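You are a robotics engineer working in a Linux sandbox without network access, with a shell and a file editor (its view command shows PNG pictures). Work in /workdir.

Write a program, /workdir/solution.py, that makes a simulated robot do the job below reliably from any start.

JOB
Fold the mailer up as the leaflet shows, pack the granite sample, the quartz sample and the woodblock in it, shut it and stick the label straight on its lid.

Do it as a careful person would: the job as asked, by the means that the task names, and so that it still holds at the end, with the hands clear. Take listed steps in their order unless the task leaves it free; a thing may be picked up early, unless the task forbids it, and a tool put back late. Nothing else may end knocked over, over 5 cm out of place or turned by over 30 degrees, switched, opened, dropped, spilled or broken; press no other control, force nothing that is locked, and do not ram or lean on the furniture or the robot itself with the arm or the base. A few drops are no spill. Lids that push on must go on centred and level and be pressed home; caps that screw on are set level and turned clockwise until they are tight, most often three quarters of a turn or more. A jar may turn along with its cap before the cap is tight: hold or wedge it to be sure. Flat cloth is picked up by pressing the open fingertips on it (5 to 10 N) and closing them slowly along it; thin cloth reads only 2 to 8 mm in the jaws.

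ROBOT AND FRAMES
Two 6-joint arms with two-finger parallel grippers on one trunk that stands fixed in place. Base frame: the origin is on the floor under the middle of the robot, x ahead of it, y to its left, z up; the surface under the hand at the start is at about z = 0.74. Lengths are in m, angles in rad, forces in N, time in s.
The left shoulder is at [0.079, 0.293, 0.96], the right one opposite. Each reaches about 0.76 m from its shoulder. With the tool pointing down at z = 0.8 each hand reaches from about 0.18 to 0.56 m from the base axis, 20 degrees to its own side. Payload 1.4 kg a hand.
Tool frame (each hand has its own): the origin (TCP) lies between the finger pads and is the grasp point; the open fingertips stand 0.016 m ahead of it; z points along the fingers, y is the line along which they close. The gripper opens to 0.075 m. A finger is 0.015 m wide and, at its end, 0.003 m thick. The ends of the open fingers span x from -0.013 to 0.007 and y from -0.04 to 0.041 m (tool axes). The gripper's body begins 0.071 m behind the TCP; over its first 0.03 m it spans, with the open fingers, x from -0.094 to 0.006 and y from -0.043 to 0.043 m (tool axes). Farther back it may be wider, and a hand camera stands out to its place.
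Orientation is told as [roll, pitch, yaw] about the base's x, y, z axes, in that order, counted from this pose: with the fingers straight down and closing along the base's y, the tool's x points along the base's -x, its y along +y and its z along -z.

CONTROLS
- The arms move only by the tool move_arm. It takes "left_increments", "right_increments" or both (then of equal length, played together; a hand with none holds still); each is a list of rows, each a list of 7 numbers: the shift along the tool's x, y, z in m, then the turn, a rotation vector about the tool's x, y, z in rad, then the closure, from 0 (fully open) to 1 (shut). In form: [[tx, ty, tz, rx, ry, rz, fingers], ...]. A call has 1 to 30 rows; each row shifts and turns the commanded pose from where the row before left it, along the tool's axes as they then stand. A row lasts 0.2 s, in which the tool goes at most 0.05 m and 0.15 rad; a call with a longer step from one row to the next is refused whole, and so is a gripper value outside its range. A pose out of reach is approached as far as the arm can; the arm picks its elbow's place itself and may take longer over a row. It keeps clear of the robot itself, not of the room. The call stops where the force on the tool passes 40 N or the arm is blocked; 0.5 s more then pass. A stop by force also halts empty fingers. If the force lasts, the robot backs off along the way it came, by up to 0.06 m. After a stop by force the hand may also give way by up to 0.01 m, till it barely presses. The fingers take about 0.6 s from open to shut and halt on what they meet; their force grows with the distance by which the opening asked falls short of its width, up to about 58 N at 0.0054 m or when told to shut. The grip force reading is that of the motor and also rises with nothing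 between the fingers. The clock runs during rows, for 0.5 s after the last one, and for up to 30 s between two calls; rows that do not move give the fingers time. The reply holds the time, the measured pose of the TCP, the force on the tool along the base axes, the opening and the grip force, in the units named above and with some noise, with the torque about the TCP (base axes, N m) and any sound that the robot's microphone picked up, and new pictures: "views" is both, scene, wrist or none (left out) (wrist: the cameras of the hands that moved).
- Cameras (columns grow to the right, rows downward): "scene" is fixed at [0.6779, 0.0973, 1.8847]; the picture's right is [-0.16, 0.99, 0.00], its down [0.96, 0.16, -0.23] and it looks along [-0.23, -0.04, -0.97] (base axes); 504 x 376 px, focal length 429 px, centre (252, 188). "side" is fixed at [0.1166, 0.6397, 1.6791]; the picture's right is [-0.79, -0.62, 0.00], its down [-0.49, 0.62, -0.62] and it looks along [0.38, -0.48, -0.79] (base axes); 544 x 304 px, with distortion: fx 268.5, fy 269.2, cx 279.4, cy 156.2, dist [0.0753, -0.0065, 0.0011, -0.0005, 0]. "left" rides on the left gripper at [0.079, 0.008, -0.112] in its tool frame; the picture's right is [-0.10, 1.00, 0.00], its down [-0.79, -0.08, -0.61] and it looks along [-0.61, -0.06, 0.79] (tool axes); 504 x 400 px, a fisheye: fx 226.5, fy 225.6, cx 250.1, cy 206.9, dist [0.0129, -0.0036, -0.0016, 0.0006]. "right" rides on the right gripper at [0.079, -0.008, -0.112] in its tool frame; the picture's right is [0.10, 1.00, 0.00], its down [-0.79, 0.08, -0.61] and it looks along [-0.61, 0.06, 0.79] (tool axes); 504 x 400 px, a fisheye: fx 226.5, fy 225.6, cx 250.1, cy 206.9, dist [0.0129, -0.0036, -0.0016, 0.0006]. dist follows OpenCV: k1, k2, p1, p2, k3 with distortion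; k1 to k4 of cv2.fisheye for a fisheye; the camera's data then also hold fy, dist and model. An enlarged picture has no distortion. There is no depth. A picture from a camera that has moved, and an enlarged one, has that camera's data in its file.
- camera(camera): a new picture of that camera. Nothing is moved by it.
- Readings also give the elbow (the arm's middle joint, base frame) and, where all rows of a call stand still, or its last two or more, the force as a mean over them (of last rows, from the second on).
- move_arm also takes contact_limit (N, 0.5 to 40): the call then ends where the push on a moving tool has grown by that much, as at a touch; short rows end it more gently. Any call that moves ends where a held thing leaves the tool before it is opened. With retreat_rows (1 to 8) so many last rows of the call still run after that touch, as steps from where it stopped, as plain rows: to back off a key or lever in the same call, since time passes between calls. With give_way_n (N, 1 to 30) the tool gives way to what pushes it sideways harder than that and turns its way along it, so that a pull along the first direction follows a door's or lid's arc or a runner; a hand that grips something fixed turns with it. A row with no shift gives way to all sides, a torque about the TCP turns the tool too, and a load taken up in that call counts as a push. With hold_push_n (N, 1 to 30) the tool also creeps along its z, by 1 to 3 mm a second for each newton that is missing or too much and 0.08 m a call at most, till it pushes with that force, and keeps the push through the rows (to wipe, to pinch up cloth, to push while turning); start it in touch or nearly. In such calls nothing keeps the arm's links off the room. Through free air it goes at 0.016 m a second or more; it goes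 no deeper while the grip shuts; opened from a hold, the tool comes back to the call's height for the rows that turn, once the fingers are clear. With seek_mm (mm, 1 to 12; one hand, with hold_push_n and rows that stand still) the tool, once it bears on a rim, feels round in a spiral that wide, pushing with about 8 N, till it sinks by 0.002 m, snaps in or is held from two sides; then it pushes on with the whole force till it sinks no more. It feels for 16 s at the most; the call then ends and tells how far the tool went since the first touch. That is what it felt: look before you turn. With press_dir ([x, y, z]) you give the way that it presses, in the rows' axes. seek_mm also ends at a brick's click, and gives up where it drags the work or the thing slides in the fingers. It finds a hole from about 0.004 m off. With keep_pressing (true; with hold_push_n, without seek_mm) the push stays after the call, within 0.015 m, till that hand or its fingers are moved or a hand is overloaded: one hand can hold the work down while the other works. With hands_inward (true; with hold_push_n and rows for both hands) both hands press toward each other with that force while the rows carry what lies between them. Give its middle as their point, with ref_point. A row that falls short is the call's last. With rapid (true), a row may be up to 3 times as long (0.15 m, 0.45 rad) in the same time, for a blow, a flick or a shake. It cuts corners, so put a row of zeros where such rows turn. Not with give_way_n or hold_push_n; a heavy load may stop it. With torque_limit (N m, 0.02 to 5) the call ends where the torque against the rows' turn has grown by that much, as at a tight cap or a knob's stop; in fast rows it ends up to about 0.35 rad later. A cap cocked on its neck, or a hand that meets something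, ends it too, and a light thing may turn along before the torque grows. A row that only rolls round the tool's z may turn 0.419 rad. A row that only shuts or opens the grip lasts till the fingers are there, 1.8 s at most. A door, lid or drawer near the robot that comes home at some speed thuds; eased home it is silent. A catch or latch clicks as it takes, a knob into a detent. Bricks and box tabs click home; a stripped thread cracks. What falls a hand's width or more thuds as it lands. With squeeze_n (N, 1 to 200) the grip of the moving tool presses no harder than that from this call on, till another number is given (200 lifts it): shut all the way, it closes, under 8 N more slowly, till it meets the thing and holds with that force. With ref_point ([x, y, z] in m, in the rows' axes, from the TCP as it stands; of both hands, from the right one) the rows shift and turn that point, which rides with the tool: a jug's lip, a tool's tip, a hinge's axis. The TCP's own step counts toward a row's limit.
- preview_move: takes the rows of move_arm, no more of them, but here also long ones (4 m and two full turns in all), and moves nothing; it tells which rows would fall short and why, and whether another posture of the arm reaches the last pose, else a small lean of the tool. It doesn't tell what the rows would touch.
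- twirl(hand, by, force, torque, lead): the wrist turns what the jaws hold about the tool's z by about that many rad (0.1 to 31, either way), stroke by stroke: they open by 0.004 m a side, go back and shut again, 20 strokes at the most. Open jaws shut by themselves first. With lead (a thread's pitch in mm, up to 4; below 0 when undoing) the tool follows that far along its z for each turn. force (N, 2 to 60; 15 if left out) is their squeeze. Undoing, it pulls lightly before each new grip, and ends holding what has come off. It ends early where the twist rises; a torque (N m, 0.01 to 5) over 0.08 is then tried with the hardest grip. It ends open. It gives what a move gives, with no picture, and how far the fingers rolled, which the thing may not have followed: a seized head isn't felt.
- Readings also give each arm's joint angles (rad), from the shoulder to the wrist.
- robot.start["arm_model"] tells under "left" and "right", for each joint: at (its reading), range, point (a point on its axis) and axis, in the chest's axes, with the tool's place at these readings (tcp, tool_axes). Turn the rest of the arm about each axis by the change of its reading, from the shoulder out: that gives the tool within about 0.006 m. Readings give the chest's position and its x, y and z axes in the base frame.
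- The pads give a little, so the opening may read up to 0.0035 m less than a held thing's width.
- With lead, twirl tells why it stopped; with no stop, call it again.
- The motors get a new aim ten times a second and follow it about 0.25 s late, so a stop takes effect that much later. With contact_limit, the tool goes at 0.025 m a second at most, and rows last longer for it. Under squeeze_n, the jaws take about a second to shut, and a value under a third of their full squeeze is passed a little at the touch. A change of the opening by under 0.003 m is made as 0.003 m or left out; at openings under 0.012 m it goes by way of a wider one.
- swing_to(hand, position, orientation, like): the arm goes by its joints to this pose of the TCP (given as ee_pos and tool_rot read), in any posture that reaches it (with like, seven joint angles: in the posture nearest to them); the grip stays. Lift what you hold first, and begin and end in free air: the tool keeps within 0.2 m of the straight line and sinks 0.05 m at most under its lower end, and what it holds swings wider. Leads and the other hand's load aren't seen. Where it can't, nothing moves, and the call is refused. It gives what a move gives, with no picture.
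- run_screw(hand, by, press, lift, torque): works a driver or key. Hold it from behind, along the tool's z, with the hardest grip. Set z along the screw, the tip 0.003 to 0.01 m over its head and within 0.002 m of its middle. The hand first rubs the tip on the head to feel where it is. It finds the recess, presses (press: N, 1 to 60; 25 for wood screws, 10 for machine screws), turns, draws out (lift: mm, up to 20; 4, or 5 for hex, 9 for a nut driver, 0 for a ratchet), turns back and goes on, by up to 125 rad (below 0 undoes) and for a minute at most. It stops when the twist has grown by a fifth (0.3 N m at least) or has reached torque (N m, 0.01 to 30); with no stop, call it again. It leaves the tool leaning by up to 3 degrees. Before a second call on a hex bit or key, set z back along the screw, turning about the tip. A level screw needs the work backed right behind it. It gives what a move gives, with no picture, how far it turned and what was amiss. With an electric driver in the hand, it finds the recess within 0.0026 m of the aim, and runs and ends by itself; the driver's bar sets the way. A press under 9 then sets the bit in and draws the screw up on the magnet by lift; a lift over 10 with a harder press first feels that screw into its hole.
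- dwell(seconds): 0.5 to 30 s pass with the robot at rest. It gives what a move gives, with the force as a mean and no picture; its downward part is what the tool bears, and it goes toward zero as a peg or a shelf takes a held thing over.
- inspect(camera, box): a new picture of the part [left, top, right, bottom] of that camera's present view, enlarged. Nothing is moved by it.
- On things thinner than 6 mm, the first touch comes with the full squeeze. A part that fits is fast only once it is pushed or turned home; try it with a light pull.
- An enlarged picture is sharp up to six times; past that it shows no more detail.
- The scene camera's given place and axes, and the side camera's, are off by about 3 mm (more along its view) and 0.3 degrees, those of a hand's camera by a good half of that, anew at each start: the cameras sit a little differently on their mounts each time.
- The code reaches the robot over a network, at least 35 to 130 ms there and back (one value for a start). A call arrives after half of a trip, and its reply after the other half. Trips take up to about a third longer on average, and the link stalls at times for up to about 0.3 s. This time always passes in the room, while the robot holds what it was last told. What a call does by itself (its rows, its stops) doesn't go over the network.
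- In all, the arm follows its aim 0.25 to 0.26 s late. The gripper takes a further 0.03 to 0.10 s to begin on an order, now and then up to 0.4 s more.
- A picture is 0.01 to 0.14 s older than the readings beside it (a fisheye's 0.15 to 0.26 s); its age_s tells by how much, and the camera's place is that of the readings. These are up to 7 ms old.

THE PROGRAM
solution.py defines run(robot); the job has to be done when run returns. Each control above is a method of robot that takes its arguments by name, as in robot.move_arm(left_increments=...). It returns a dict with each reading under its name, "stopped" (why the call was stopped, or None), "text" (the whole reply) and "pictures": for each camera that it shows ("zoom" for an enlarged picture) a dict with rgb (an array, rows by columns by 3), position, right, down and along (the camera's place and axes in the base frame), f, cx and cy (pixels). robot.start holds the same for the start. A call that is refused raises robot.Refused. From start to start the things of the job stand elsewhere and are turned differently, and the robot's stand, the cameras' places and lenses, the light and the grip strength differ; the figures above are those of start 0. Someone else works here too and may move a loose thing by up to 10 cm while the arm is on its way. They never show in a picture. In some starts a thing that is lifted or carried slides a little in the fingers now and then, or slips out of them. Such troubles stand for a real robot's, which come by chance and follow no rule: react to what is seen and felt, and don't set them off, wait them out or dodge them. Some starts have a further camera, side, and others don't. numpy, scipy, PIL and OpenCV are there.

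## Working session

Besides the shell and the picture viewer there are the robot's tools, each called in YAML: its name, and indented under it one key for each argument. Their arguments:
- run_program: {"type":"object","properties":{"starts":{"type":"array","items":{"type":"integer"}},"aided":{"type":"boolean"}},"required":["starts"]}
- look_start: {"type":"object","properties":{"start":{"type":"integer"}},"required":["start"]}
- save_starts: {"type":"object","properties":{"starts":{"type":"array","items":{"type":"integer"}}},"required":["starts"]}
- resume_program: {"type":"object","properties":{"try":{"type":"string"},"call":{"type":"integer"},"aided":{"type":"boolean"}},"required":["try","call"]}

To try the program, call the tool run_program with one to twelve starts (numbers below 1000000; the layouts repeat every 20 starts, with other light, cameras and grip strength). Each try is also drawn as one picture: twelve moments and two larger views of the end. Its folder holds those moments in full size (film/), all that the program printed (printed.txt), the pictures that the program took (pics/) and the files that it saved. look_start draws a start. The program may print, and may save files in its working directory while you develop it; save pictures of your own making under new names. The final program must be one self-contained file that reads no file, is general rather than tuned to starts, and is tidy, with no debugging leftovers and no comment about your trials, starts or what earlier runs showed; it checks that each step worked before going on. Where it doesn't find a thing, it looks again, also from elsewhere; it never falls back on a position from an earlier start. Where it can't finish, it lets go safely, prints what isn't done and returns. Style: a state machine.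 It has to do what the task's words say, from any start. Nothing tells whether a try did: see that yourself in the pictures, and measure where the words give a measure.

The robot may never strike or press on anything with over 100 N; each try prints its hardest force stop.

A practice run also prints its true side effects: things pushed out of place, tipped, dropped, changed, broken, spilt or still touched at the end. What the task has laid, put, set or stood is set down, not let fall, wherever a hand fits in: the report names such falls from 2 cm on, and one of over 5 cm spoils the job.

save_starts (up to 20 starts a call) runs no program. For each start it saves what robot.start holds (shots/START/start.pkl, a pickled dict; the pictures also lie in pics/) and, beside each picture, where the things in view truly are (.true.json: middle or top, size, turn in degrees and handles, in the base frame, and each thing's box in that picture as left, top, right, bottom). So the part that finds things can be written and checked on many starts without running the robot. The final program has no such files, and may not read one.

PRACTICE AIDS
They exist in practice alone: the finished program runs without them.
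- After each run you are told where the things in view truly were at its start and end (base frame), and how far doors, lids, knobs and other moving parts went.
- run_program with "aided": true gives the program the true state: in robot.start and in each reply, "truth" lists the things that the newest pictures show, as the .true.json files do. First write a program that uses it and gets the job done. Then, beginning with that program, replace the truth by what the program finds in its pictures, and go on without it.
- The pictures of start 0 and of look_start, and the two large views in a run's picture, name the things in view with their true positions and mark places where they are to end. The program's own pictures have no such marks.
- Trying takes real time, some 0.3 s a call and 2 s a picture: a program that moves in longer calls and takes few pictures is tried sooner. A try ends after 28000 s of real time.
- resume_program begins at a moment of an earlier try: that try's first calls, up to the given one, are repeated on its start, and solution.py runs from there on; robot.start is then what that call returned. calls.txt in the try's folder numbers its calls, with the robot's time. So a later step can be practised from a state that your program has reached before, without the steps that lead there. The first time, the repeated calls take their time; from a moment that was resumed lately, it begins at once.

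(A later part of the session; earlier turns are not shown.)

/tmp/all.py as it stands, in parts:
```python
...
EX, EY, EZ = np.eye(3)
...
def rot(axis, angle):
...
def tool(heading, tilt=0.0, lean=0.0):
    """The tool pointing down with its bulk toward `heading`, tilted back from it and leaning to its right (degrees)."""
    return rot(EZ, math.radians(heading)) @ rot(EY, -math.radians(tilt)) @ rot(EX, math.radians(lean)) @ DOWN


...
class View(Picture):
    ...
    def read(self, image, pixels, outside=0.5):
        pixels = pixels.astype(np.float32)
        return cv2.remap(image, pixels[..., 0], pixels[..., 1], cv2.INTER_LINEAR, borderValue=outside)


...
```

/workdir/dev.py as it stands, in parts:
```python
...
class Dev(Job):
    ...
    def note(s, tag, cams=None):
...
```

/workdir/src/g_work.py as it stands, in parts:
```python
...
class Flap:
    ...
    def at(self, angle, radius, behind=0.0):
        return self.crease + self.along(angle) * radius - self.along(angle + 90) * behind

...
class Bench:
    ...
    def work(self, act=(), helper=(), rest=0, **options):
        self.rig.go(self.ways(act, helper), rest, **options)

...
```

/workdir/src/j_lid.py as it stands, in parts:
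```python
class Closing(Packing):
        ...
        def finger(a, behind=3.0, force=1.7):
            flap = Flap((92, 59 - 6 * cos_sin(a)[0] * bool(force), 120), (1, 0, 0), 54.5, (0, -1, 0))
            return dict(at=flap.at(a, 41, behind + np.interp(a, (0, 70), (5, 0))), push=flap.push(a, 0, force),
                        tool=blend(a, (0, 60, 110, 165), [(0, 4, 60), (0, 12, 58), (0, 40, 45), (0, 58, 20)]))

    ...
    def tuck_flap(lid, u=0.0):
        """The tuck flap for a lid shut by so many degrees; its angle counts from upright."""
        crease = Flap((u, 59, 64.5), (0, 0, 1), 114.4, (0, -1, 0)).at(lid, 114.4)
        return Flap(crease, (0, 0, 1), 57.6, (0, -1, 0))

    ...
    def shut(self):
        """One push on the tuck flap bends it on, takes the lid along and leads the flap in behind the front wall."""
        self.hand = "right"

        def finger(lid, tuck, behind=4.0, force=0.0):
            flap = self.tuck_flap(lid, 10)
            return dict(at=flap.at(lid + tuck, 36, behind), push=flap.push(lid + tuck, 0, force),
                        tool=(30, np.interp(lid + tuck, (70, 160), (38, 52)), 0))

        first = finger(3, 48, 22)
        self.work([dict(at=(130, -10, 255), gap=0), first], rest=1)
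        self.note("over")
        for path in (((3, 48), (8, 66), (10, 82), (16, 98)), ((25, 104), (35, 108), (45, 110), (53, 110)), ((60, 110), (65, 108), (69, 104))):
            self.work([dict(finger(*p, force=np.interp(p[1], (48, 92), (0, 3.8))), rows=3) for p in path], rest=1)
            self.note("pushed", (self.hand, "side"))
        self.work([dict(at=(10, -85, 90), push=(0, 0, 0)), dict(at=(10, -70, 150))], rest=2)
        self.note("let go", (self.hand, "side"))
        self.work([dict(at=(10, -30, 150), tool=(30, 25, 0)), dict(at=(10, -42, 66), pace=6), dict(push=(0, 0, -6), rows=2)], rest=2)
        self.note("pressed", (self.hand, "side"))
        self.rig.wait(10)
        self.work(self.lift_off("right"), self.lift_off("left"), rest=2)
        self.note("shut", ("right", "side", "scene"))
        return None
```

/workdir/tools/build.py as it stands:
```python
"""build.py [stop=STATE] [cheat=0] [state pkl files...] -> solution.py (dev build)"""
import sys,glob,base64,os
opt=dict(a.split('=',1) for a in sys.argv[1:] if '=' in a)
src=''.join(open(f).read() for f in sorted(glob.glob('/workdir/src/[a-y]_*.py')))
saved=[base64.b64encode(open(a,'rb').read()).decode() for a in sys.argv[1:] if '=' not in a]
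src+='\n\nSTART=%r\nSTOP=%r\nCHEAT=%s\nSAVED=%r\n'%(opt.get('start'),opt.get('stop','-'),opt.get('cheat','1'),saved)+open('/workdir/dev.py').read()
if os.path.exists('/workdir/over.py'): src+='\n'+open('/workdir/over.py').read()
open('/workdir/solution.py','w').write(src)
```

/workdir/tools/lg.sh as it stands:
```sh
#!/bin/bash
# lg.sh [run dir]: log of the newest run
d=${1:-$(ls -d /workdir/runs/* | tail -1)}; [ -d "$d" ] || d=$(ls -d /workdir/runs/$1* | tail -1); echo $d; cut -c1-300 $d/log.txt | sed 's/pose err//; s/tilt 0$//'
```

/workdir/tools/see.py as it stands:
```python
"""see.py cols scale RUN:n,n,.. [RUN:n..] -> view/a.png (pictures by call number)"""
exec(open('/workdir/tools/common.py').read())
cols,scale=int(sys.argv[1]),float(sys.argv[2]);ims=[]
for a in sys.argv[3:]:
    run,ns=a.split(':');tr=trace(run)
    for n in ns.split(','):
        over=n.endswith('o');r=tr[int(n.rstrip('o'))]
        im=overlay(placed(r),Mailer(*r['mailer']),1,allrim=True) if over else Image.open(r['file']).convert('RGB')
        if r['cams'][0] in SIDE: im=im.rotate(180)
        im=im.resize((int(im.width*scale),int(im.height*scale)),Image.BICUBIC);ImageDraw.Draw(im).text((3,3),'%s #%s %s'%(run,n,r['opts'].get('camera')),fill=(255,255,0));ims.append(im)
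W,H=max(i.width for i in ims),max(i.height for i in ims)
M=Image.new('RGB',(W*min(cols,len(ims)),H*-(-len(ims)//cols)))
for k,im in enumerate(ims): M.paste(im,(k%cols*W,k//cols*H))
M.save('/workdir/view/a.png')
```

resume_program:
  try: "038_start2"
  call: 275
  aided: true

```text
start 2: the program ran to its end; ended at 672 s after 123 calls; force stops 0; side effects: sample box flap is still touched; picture: runs/039_start2/film.png
truly, at the start (base frame, m): mailer middle [0.415, 0.061, 0.741], turned -70.0 degrees; granite sample middle [0.54, 0.474, 0.749], turned 45.0 degrees; mailer inside top [0.418, 0.063, 0.743], turned -70.0 degrees; quartz sample middle [0.612, 0.324, 0.749], turned 15.0 degrees; woodblock middle [0.342, -0.261, 0.749], turned -23.0 degrees; label middle [0.596, -0.253, 0.815], turned -88.0 degrees; mailer right front ear middle [0.373, -0.088, 0.741], turned to -0.0 degrees (shut 90.0, open 0.0); mailer front wall middle [0.33, 0.031, 0.741], turned to 0.0 degrees (shut 90.0, open 0.0); mailer right outer wall middle [0.46, -0.066, 0.741], turned to -0.0 degrees (shut 90.0, open 0.0); mailer right wall top middle [0.472, -0.099, 0.741], turned to 0.0 degrees (shut 90.0, open 0.0); mailer right inner wall middle [0.484, -0.131, 0.741], turned to 0.0 degrees (shut 90.0, open 0.0); mailer right back ear middle [0.541, -0.027, 0.741], turned to 0.0 degrees (shut 90.0, open 0.0); mailer left front ear middle [0.288, 0.15, 0.741], turned to -0.0 degrees (shut 90.0, open 0.0); mailer back wall middle [0.5, 0.092, 0.741], turned to -0.0 degrees (shut 90.0, open 0.0); mailer left inner wall middle [0.345, 0.253, 0.741], turned to 0.0 degrees (shut 90.0, open 0.0); mailer left outer wall middle [0.369, 0.188, 0.741], turned to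 -0.0 degrees (shut 90.0, open 0.0)
truly, at the end (base frame, m): granite sample middle [0.402, 0.106, 0.752], turned 96.0 degrees; mailer inside top [0.404, 0.058, 0.743], turned -86.0 degrees; quartz sample middle [0.411, 0.055, 0.752], turned -87.0 degrees; woodblock middle [0.408, 0.002, 0.752], turned -91.0 degrees; label middle [0.596, -0.253, 0.815], turned -88.0 degrees; mailer tuck flap middle [0.328, 0.054, 0.84], turned to 48.8 degrees (shut 90.0, open 0.0); mailer left lid wing middle [0.39, 0.149, 0.807], turned to 90.7 degrees (shut 90.0, open 0.0); mailer left wall top middle [0.393, 0.158, 0.805], turned to 89.0 degrees (shut 90.0, open 0.0); mailer lid middle [0.406, 0.058, 0.828], turned to 65.5 degrees (shut 90.0, open 0.0); mailer front wall middle [0.341, 0.054, 0.773], turned to 90.8 degrees (shut 90.0, open 0.0); mailer left front ear middle [0.361, 0.156, 0.771], turned to 89.5 degrees (shut 90.0, open 0.0); mailer left outer wall middle [0.393, 0.161, 0.773], turned to 89.6 degrees (shut 90.0, open 0.0); mailer left inner wall middle [0.394, 0.154, 0.774], turned to 90.3 degrees (shut 90.0, open 0.0); mailer left back ear middle [0.426, 0.16, 0.772], turned to 89.5 degrees (shut 90.0, open 0.0); mailer right lid wing middle [0.401, -0.032, 0.807], turned to 95.8 degrees (shut 90.0, open 0.0); mailer right wall top middle [0.406, -0.042, 0.805], turned to 81.2 degrees (shut 90.0, open 0.0)
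truly, parts that move: mailer right front ear turns from 90 (shut) to 0 (open) degrees: -0 at the start, -0 to 90 on the way, 89.5 at the end; mailer front wall turns from 90 (shut) to 0 (open) degrees: 0 at the start, 0 to 91.2 on the way, 90.8 at the end; mailer right outer wall turns from 90 (shut) to 0 (open) degrees: -0 at the start, -0 to 90.4 on the way, 89.6 at the end; mailer right wall top turns from 90 (shut) to 0 (open) degrees: 0 at the start, 0 to 81.9 on the way, 81.2 at the end; mailer right inner wall turns from 90 (shut) to 0 (open) degrees: 0 at the start, 0 to 108.4 on the way, 98.3 at the end; mailer right back ear turns from 90 (shut) to 0 (open) degrees: 0 at the start, 0 to 89.8 on the way, 89.5 at the end; mailer left front ear turns from 90 (shut) to 0 (open) degrees: -0 at the start, -0 to 90 on the way, 89.5 at the end; mailer back wall turns from 90 (shut) to 0 (open) degrees: -0 at the start, -0 to 89.4 on the way, 89.4 at the end
```

```bash
cd /workdir; tools/lg.sh
```

```text
/workdir/runs/039_start2
== pack #275 t440
gripped #280 t452 l [411 166  17] d[ 1 -9 -9] F[0 0 0] w39.5/54 | back=89 lfe=90 lbe=90 lo=90 lt=86 li=94 |  [ 1.  -0.2 -1. ] -0.3 
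  look #283 left n=153   [-0.8  1.9  0.5] -0.1 
set down #286 t463 l [45 12  9] d[ 3 -6  4] F[ 0  2 -7] w39.5/54 | fron=89 back=89 lfe=90 lbe=90 lo=90 lt=86 li=94 ri=99 |  [-0.8  1.9  0.5] -0.1 
stowed #288 t467 l [190 -40 130] d[ 2 -4 -3] F[ 1 -1  0] w46.7/0 | fron=89 back=89 lfe=90 lbe=90 lo=90 lt=86 li=94 |  [-0.8  1.9  0.5] -0.1 
== pack #289 t468
gripped #294 t479 r [314 -60   5] d[ 4 -6  0] F[0 0 0] w39.0/51 | fron=89 back=89 lt=86 rfe=90 ro=90 rt=81 ri=99 |  [-0.8  1.9  0.5] -0.1 
  look #297 right n=174 rfe 83/90 rt 90/81 ri 90/99  [0.8 2.7 1.1] 0.6 
set down #300 t490 r [47  2  8] d[10  1  5] F[-3  1 -7] w39.0/52 | fron=89 back=89 lfe=90 li=94 rfe=90 ro=90 rt=81 ri=99 |  [0.8 2.7 1.1] 0.6 
stowed #302 t494 r [190 -40 130] d[ 4 -2 -1] F[ 1  0 -1] w46.9/0 | fron=89 back=89 lt=86 rfe=90 ro=90 rt=81 ri=99 |  [0.8 2.7 1.1] 0.6 
== pack #303 t495
drawn #308 t508 l [208 165  59] d[ 3 -6 -7] F[0 0 0] w0.0/43 | back=89 lfe=90 lbe=90 lo=90 lt=86 li=94 |  [0.8 2.7 1.1] 0.6 
== pack #309 t510
drawn #314 t521 l [289 169  59] d[ 4 -6 -5] F[1 1 0] w0.0/44 | back=89 lfe=90 lbe=90 lo=90 lt=86 li=94 |  [0.8 2.7 1.1] 0.6 
== pack #315 t522
gripped #320 t534 l [288 182  18] d[  3  -9 -12] F[0 1 0] w39.3/54 | back=89 lfe=90 lbe=90 lo=90 lt=86 li=94 |  [0.8 2.7 1.1] 0.6 
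  look #323 left n=180   [-0.5  2.7  1. ] 0.2 
set down #326 t546 l [-4 12 10] d[-1 -4  1] F[ 0  2 -5] w39.3/54 | fron=89 back=89 lfe=90 lbe=90 lo=90 li=94 rfe=90 ro=90 rt=81 ri=99 |  [-0.5  2.7  1. ] 0.2 
stowed #328 t550 l [190 -40 130] d[ 2 -6 -3] F[0 0 0] w46.7/0 | fron=89 back=89 lfe=90 lbe=90 lo=90 lt=86 li=94 |  [-0.5  2.7  1. ] 0.2 
== wings #329 t551
  look #331 right n=196   [-3.5  2.5  1.7] 0.6 
hold r [-97 -21  68] d[-3 -2  2] F[  3   3 -22] w0.0/43
wing #336 t565 l [124  29 120] d[ 2 -4 -6] F[-2 -2  0] w0.0/44 r [-97 -21  68] d[-4 -2  1] F[  3   2 -20] w0.0/44 | lbe=90 lo=90 lt=86 li=94 lw=41 rfe=90 ro=90 rt=81 ri=98 |  [-3.5  1.5  1.7] 0.6 
wing #338 t568 l [ 89  19 120] d[ 3 -5 -5] F[-2  0  1] w0.0/44 r [-97 -21  68] d[-4 -3  1] F[  4   4 -20] w0.0/43 | lbe=90 lo=90 lt=86 li=94 lw=91 rfe=90 ro=90 rt=81 ri=98 |  [-3.5  1.5  1.7] 0.6 
wing #340 t570 l [ 54  49 120] d[ 4 -6 -9] F[0 0 0] w0.0/44 r [-97 -21  68] d[-3 -2  1] F[  2   3 -20] w0.0/43 | lid=-4 lbe=90 lo=90 lt=86 li=94 lw=153 rfe=90 ro=90 rt=81 ri=98 |  [-2.6  1.5  1.7] 0.6 
wing bent #343 t583 l [140 -10 130] d[ 2 -8 -5] F[ 0 -1  0] w0.0/44 r [-97 -21  68] d[-3 -1  1] F[  3   2 -20] w0.0/44 | fron=90 lfe=90 lo=90 lt=86 lw=91 rfe=90 ro=90 rt=81 ri=98 |  [-2.6  1.5  1.7] 0.6 
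  look #347 left n=156   [1.7 2.1 1.5] 0.5 
hold l [-99 -17  68] d[ 1 -7  0] F[  1   2 -21] w0.0/44
wing #352 t596 r [124  29 120] d[4 4 0] F[-1 -2  0] w0.0/44 l [-99 -17  68] d[ 1 -7  0] F[  1   3 -22] w0.0/44 | lfe=90 lbe=90 lo=90 lt=88 li=91 lw=91 ro=90 rt=81 ri=98 rw=30 |  [0.7 2.2 1.5] 0.5 
wing #354 t598 r [ 89  19 120] d[ 5  3 -2] F[-2 -1  1] w0.0/43 l [-99 -17  68] d[ 1 -7  0] F[  1   2 -20] w0.0/44 | lfe=90 lbe=90 lo=90 lt=88 li=91 lw=91 ro=90 rt=81 ri=98 rw=90 |  [0.7 2.2 1.5] 0.5 
wing #356 t600 r [ 54  49 120] d[ 2  0 -1] F[0 2 0] w0.0/44 l [-99 -17  68] d[ 1 -7  1] F[  1   2 -21] w0.0/44 | lid=-5 lfe=90 lbe=90 lo=90 lt=88 li=91 lw=91 rt=81 ri=98 rw=161 |  [0.7 2.2 1.5] 0.5 
wing bent #359 t612 r [140 -10 130] d[ 3 -5 -4] F[ 1 -1  1] w0.0/43 l [-99 -17  68] d[ 1 -7  0] F[  1   2 -20] w0.0/44 | fron=90 lfe=90 lbe=90 lo=90 lt=89 li=91 lw=91 ro=90 rt=81 rw=96 |  [0.6 1.2 1.5] 0.5 
== tuck #361 t614
gripped #363 t621 r [ 58  59 205] d[ 1 -1 -8] F[0 0 0] w2.1/57 l [-99 -17  68] d[ 1 -7  0] F[  1   2 -20] w0.0/44 | fron=90 lid=2 tuck=-1 lfe=90 lbe=90 lo=90 lt=89 li=91 lw=91 rw=96 |  [0.6 1.2 1.5] 0.5 
cranked #366 t625 r [ 58  41 197] d[ 1 -3 -4] F[2 0 0] w2.1/58 l [-99 -17  68] d[ 1 -6  1] F[  2   1 -20] w0.0/44 | fron=90 lid=5 tuck=38 lfe=90 lbe=90 lo=90 lt=89 li=90 lw=91 rw=96 |  [0.6 1.2 1.5] 0.5 
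cranked #369 t628 r [ 58  63 182] d[1 0 2] F[ 1  2 -2] w2.1/57 l [-99 -17  68] d[ 2 -6  1] F[  0   1 -19] w0.0/44 | fron=90 lid=-5 tuck=83 lfe=90 lbe=90 lo=90 lt=89 li=90 lw=91 rw=96 |  [ 0.5 -0.8  1.5] -0.5 
tuck bent #373 t636 r [ 99  11 219] d[ 2 -3 -2] F[0 0 1] w30.0/0 l [-99 -17  68] d[ 2 -6  1] F[  2   1 -20] w0.0/44 | fron=90 lid=2 tuck=46 lfe=90 lbe=90 lo=90 lt=89 li=90 lw=91 rw=96 |  [ 0.5 -0.8  1.5] -0.5 
== shut #375 t637
over #377 t641 r [ 10  39 218] d[ 0 -1 -3] F[-1  0  0] w0.0/43 l [-99 -17  68] d[ 2 -7  0] F[  1   3 -20] w0.0/44 | fron=90 lid=2 tuck=46 lfe=90 lbe=90 lo=90 lt=89 li=90 lw=91 rw=96 |  [ 0.5 -0.8  1.5] -0.5 
pushed #379 t644 r [ 10  -7 163] d[5 8 0] F[-1  1 -2] w0.0/44 l [-99 -17  68] d[ 2 -6  1] F[  1   1 -20] w0.0/44 | fron=90 lid=33 tuck=47 lfe=90 lbe=90 lo=90 lt=89 li=90 lw=91 rw=96 |  [ 0.5 -0.8  1.5] -0.5 
pushed #382 t647 r [ 10 -47 100] d[ 4 23 17] F[ 0  0 -2] w0.0/43 l [-99 -17  68] d[ 2 -6  1] F[  0   1 -20] w0.0/44 | fron=90 lid=61 tuck=46 lfe=90 lbe=90 lo=90 lt=89 li=90 lw=91 rw=96 |  [ 0.5 -0.8  1.5] -0.5 
pushed #385 t650 r [ 10 -56  70] d[ 0 24 21] F[ 0 -1 -2] w0.0/43 l [-99 -17  68] d[ 2 -6  1] F[  1   1 -20] w0.0/44 | fron=90 lid=78 tuck=46 lfe=90 lbe=90 lo=90 lt=89 li=90 lw=91 rw=96 |  [ 0.5 -0.8  1.5] -0.5 
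let go #388 t652 r [ 10 -70 150] d[1 1 0] F[0 0 1] w0.0/44 l [-99 -17  68] d[ 2 -7  0] F[  1   1 -19] w0.0/43 | fron=90 lid=45 tuck=46 lfe=90 lbe=90 lo=90 lt=89 li=90 lw=91 rw=96 |  [ 0.5 -0.8  1.5] -0.5 
pressed #391 t658 r [ 10 -42  66] d[ -1 -24  -4] F[  1   3 -10] w0.0/44 l [-99 -17  68] d[ 2 -6  0] F[  0   1 -18] w0.0/44 | fron=91 lid=86 tuck=52 lfe=90 lbe=90 lo=90 lt=89 li=90 lw=91 rfe=90 |  [ 0.5 -0.8  1.5] -0.5 
shut #395 t671 r [ 10 -42 110] d[  0 -10  -3] F[0 1 0] w0.0/43 | fron=91 lid=66 tuck=49 lfe=90 lbe=90 lo=90 lt=89 li=90 lw=91 rw=96 |  [ 0.4 -3.8  1.5] -1.5 
```

```bash
cd /workdir; python tools/see.py 3 1.0 039_start2:378,380,383,377,379,382
```

```text
Traceback (most recent call last):
  File "/workdir/tools/see.py", line 8, in <module>
    im=overlay(placed(r),Mailer(*r['mailer']),1,allrim=True) if over else Image.open(r['file']).convert('RGB')
                                                                                     ~^^^^^^^^
KeyError: 'file'
```

View /workdir/view/a.png

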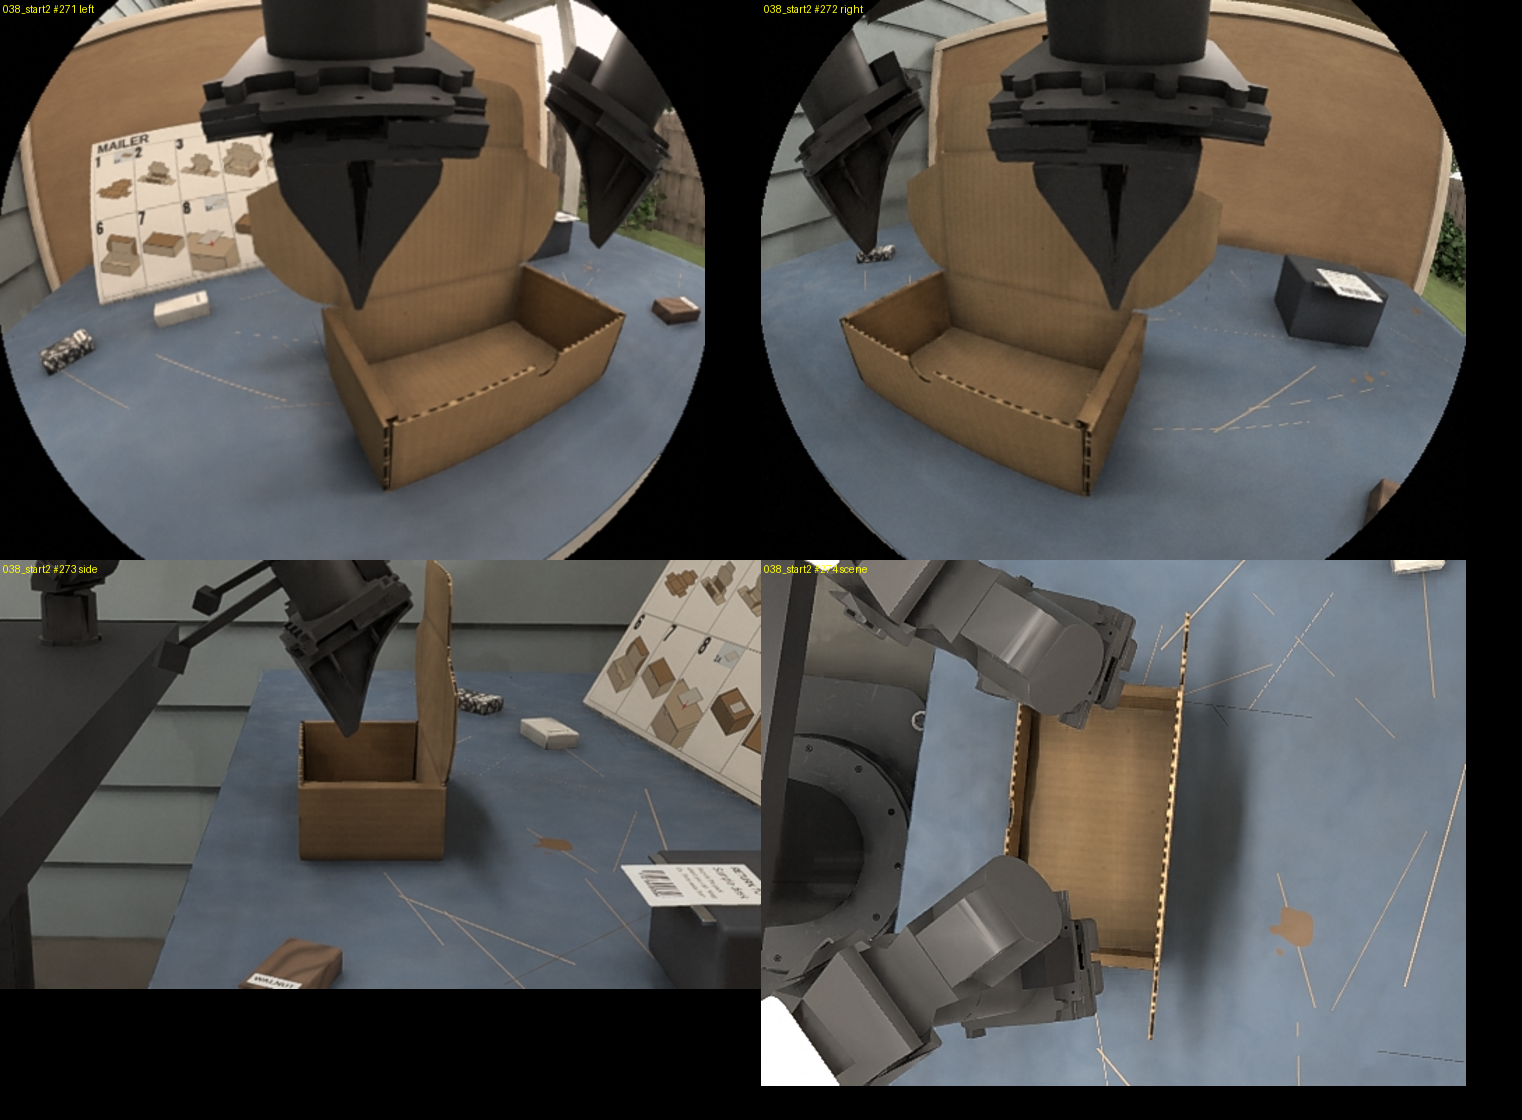

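```bash
cd /workdir; python tools/see.py 3 1.0 039_start2:374,380,383,377,379,382
```

```text
(no output)
```

View /workdir/view/a.png

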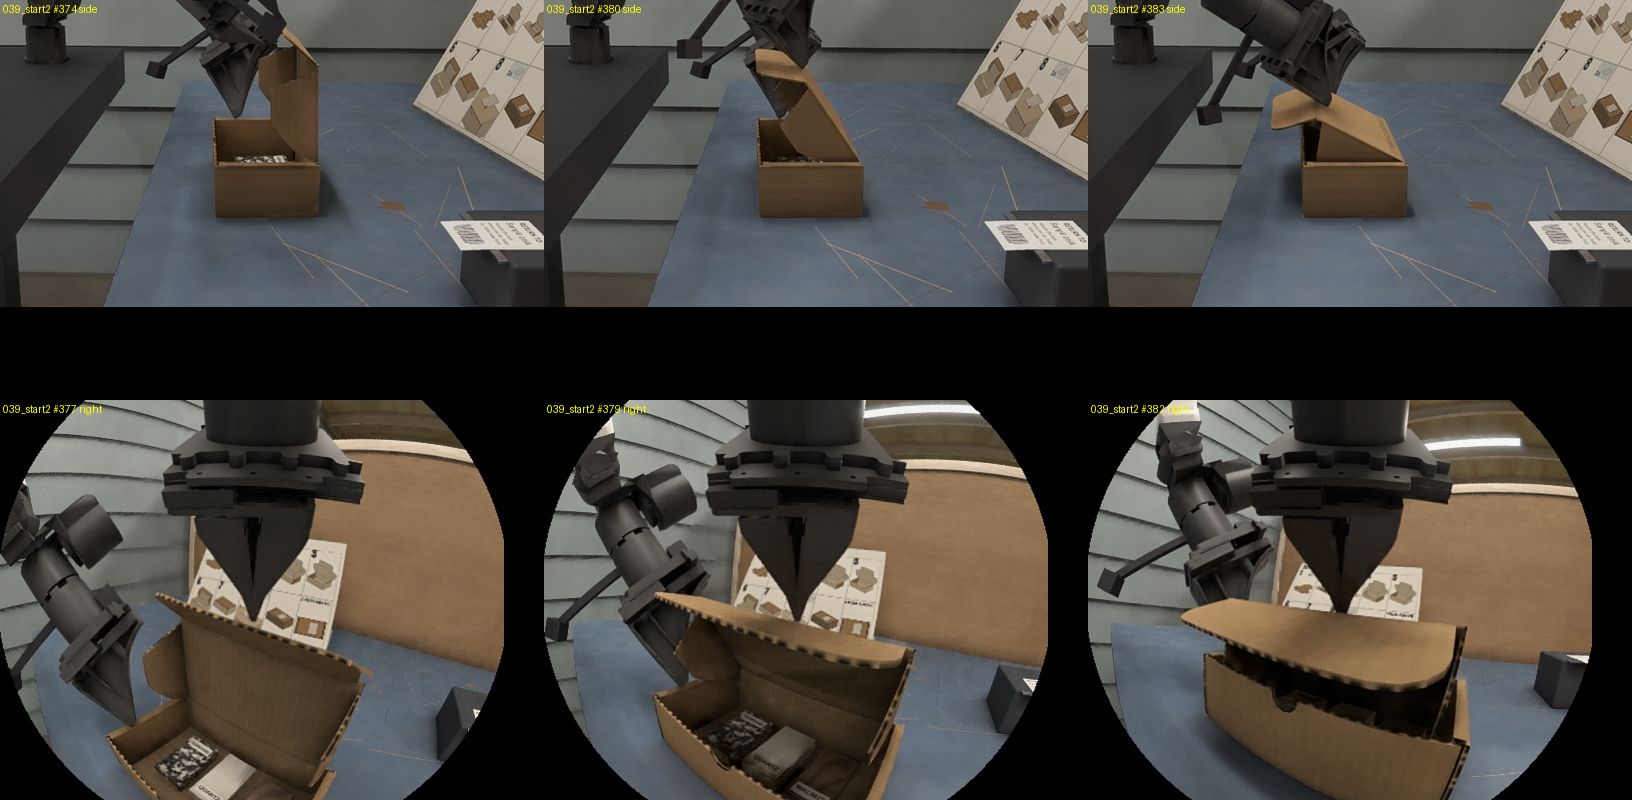

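```bash
cd /workdir; python - <<'E'
s=open('src/j_lid.py').read()
a=s.index('        def finger(lid, tuck, behind'); b=s.index('        self.work([dict(at=(10, -85, 90)')
s=s[:a]+'''        def finger(lid, tuck, off=0.0):
            flap, angle = self.tuck_flap(lid), lid + tuck
            pose = 12, np.interp(angle, (90, 160), (80, 54)), 0
            axes, radius = rot(EZ, math.pi / 2) @ tool(*pose), np.interp(angle, (76, 84), (57, 36))
            touch = flap.at(angle, radius, 1.5)
            levers = np.array([touch - flap.crease, touch - (0, 59, 64.5)])
            moments = np.interp(tuck, (48, 85), (0, 140)), np.interp(lid, (2, 15), (0, 140))
            force = np.linalg.solve(levers[:, [2, 1]] * (-1, 1), moments) * (-1 if False else 1)
            return dict(at=touch + (radius - 36) * axes[:, 2] - (7 + off) * axes[:, 0], tool=pose,
                        push=(0, *force * (1, 1)))

        first = finger(2, 46, 20)
        self.work([dict(at=(130, -20, 250), gap=0), first], rest=1)
        self.note("over")
        for path in (((2, 46), (5, 60), (8, 72)), ((10, 85), (15, 98)), ((25, 105), (35, 110), (45, 113)), ((53, 113), (60, 112)), ((65, 109), (69, 105))):
            self.work([dict(finger(*p), rows=3) for p in path], rest=1)
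            self.note("pushed", (self.hand, "side"))
'''+s[b:]
s=s.replace('''            force = np.linalg.solve(levers[:, [2, 1]] * (-1, 1), moments) * (-1 if False else 1)
''','''            force = np.linalg.solve(np.cross(EX, levers)[:, 1:], moments)
''').replace("push=(0, *force * (1, 1)))","push=(0, *force))")
s=s.replace('''dict(at=(10, -30, 150), tool=(30, 25, 0)), dict(at=(10, -42, 66), pace=6)''','''dict(at=(10, -15, 150), tool=(30, 25, 0)), dict(at=(10, -15, 115)), dict(at=(10, -30, 66), pace=6)''')
open('src/j_lid.py','w').write(s)
E
python tools/build.py; python - <<'E'
import numpy as np
print(np.cross([1,0,0],[0,0,100.]))
E
python tools/dry.py shut 0.395,-0.03 0.395,0.06 $(cat /tmp/box) lw:90 rw:90 tuck:46 lid:2; python tools/build.py runs/039_start2/state_361_tuck.pkl
```

```text
[   0. -100.    0.]
-- 0.395,-0.03
   shut:1362 r n=29 mr=5@10 mr'=5@10
   shut:1365 r n=10 r:tuck=-3@4
   shut:1367 r n=7 bodyr=10@2 bodyr'=9@2
   shut:1369 r n=20 r:tuck=-14@10
   shut:1372 r n=5 r:tuck=-6@2
shut -1 s
-- 0.395,0.06
   shut:1362 r n=32 mr=2@14 mr'=-2@14
   shut:1365 r n=10 r:tuck=-3@4
   shut:1367 r n=7 bodyr=10@2 bodyr'=9@2
   shut:1369 r n=20 r:tuck=-14@10
   shut:1372 r n=5 r:tuck=-6@2
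shut -1 s
```

```bash
cd /workdir && wc -l src/*.py dev.py && cat src/j_lid.py
```

```text
  103 src/a_kin.py
   55 src/b_cam.py
  125 src/c_model.py
  133 src/d_track.py
  320 src/e_rig.py
  122 src/g_work.py
  325 src/h_fold.py
   98 src/i_pack.py
   93 src/j_lid.py
    4 src/k_label.py
  113 dev.py
 1491 total


class Closing(Packing):
    """The states that bend the lid's flaps and shut it."""

    def steady(self):
        """The helper presses on the top of its side wall, leaning well away from the lid."""
        self.work(helper=[dict(at=(-103, -25, 120), tool=(-10, 36, -28), gap=0, pad=0)], rest=2)
        self.observe(OTHER[self.hand])
        self.press_on(OTHER[self.hand], (-101, -25, 69), 16, (-10, 36, -28))
        self.note("hold")

    def wing(self):
        """The shut fingertips come from the side and swing the wing round until it nearly meets the lid."""
        def finger(a, behind=3.0, force=1.7):
            flap = Flap((92, 59 - 6 * cos_sin(a)[0] * bool(force), 120), (1, 0, 0), 54.5, (0, -1, 0))
            return dict(at=flap.at(a, 41, behind + np.interp(a, (0, 70), (5, 0))), push=flap.push(a, 0, force),
                        tool=blend(a, (0, 60, 110, 165), [(0, 4, 60), (0, 12, 58), (0, 40, 45), (0, 58, 20)]))

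        first = finger(0, 22, 0)
        self.work([dict(first, at=first["at"] + (45, -30, 10), gap=0, pad=0), dict(at=first["at"] + (45, 0, 0)), first])
        for begin, end in ((0, 45), (54, 99), (108, 162)):
            self.work([finger(a) for a in sweep(begin, end, 9)], rest=1)
            self.note("wing")
        self.rig.wait(8)
        self.work([finger(a, force=0) for a in sweep(162, 75, 22)] + [dict(at=(140, -10, 130))], rest=2)
        self.note("wing bent", (self.hand, "side"))
        self.mailer = self.mailer.folded({self.hand + " wing": 90})

    def wings(self):
        for self.hand in ("left", "right"):
            self.steady()
            self.wing()
            if self.hand == "left":
                self.work(helper=self.lift_off("right", 120))
        return "tuck"

    @staticmethod
    def tuck_flap(lid, u=0.0):
        """The tuck flap for a lid shut by so many degrees; its angle counts from upright."""
        crease = Flap((u, 59, 64.5), (0, 0, 1), 114.4, (0, -1, 0)).at(lid, 114.4)
        return Flap(crease, (0, 0, 1), 57.6, (0, -1, 0))

    def tuck(self):
        """The tuck flap is taken by its corner and cranked over."""
        self.hand = "right"

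        def grip(angle, out=0.0, force=0.0):
            lid = np.interp(angle, (0, 50, 90), (0, 0, -15))
            pose = rot(EY, -math.radians(lid + angle)) @ tool(90, 48)
            at = self.tuck_flap(lid, 58).at(lid + angle, 26) - out * rot(EZ, math.pi / 2) @ pose[:, 2]
            return dict(at=at, tool=pose, push=(0, force * (1.2 - lid / 12), 0))

        self.work([dict(at=(170, 20, 200)), dict(grip(0, 60), gap=70, pad=0), dict(grip(0), pace=15), dict(gap=0, rows=4)], rest=2, squeeze_n=200)
        self.note("gripped", (self.hand, "side"))
        for begin, end in ((0, 45), (50, 90)):
            self.work([grip(a, force=1) for a in sweep(begin, end, 6)], rest=1)
            self.note("cranked", (self.hand, "side"))
        self.rig.wait(3)
        self.work([grip(a) for a in sweep(90, 50, 8)] + [dict(gap=30, rows=3), grip(50, 55)], rest=1)
        self.note("tuck bent", (self.hand, "side"))
        self.mailer = self.mailer.folded({"tuck": 48})
        return "shut"

    def shut(self):
        """One push on the tuck flap bends it on, takes the lid along and leads the flap in behind the front wall."""
        self.hand = "right"

        def finger(lid, tuck, off=0.0):
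            flap, angle = self.tuck_flap(lid), lid + tuck
            pose = 12, np.interp(angle, (90, 160), (80, 54)), 0
            axes, radius = rot(EZ, math.pi / 2) @ tool(*pose), np.interp(angle, (76, 84), (57, 36))
            touch = flap.at(angle, radius, 1.5)
            levers = np.array([touch - flap.crease, touch - (0, 59, 64.5)])
            moments = np.interp(tuck, (48, 85), (0, 140)), np.interp(lid, (2, 15), (0, 140))
            force = np.linalg.solve(np.cross(EX, levers)[:, 1:], moments)
            return dict(at=touch + (radius - 36) * axes[:, 2] - (7 + off) * axes[:, 0], tool=pose,
                        push=(0, *force))

        first = finger(2, 46, 20)
        self.work([dict(at=(130, -20, 250), gap=0), first], rest=1)
        self.note("over")
        for path in (((2, 46), (5, 60), (8, 72)), ((10, 85), (15, 98)), ((25, 105), (35, 110), (45, 113)), ((53, 113), (60, 112)), ((65, 109), (69, 105))):
            self.work([dict(finger(*p), rows=3) for p in path], rest=1)
            self.note("pushed", (self.hand, "side"))
        self.work([dict(at=(10, -85, 90), push=(0, 0, 0)), dict(at=(10, -70, 150))], rest=2)
        self.note("let go", (self.hand, "side"))
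        self.work([dict(at=(10, -15, 150), tool=(30, 25, 0)), dict(at=(10, -15, 115)), dict(at=(10, -30, 66), pace=6), dict(push=(0, 0, -6), rows=2)], rest=2)
        self.note("pressed", (self.hand, "side"))
        self.rig.wait(10)
        self.work(self.lift_off("right"), self.lift_off("left"), rest=2)
        self.note("shut", ("right", "side", "scene"))
        return None
```

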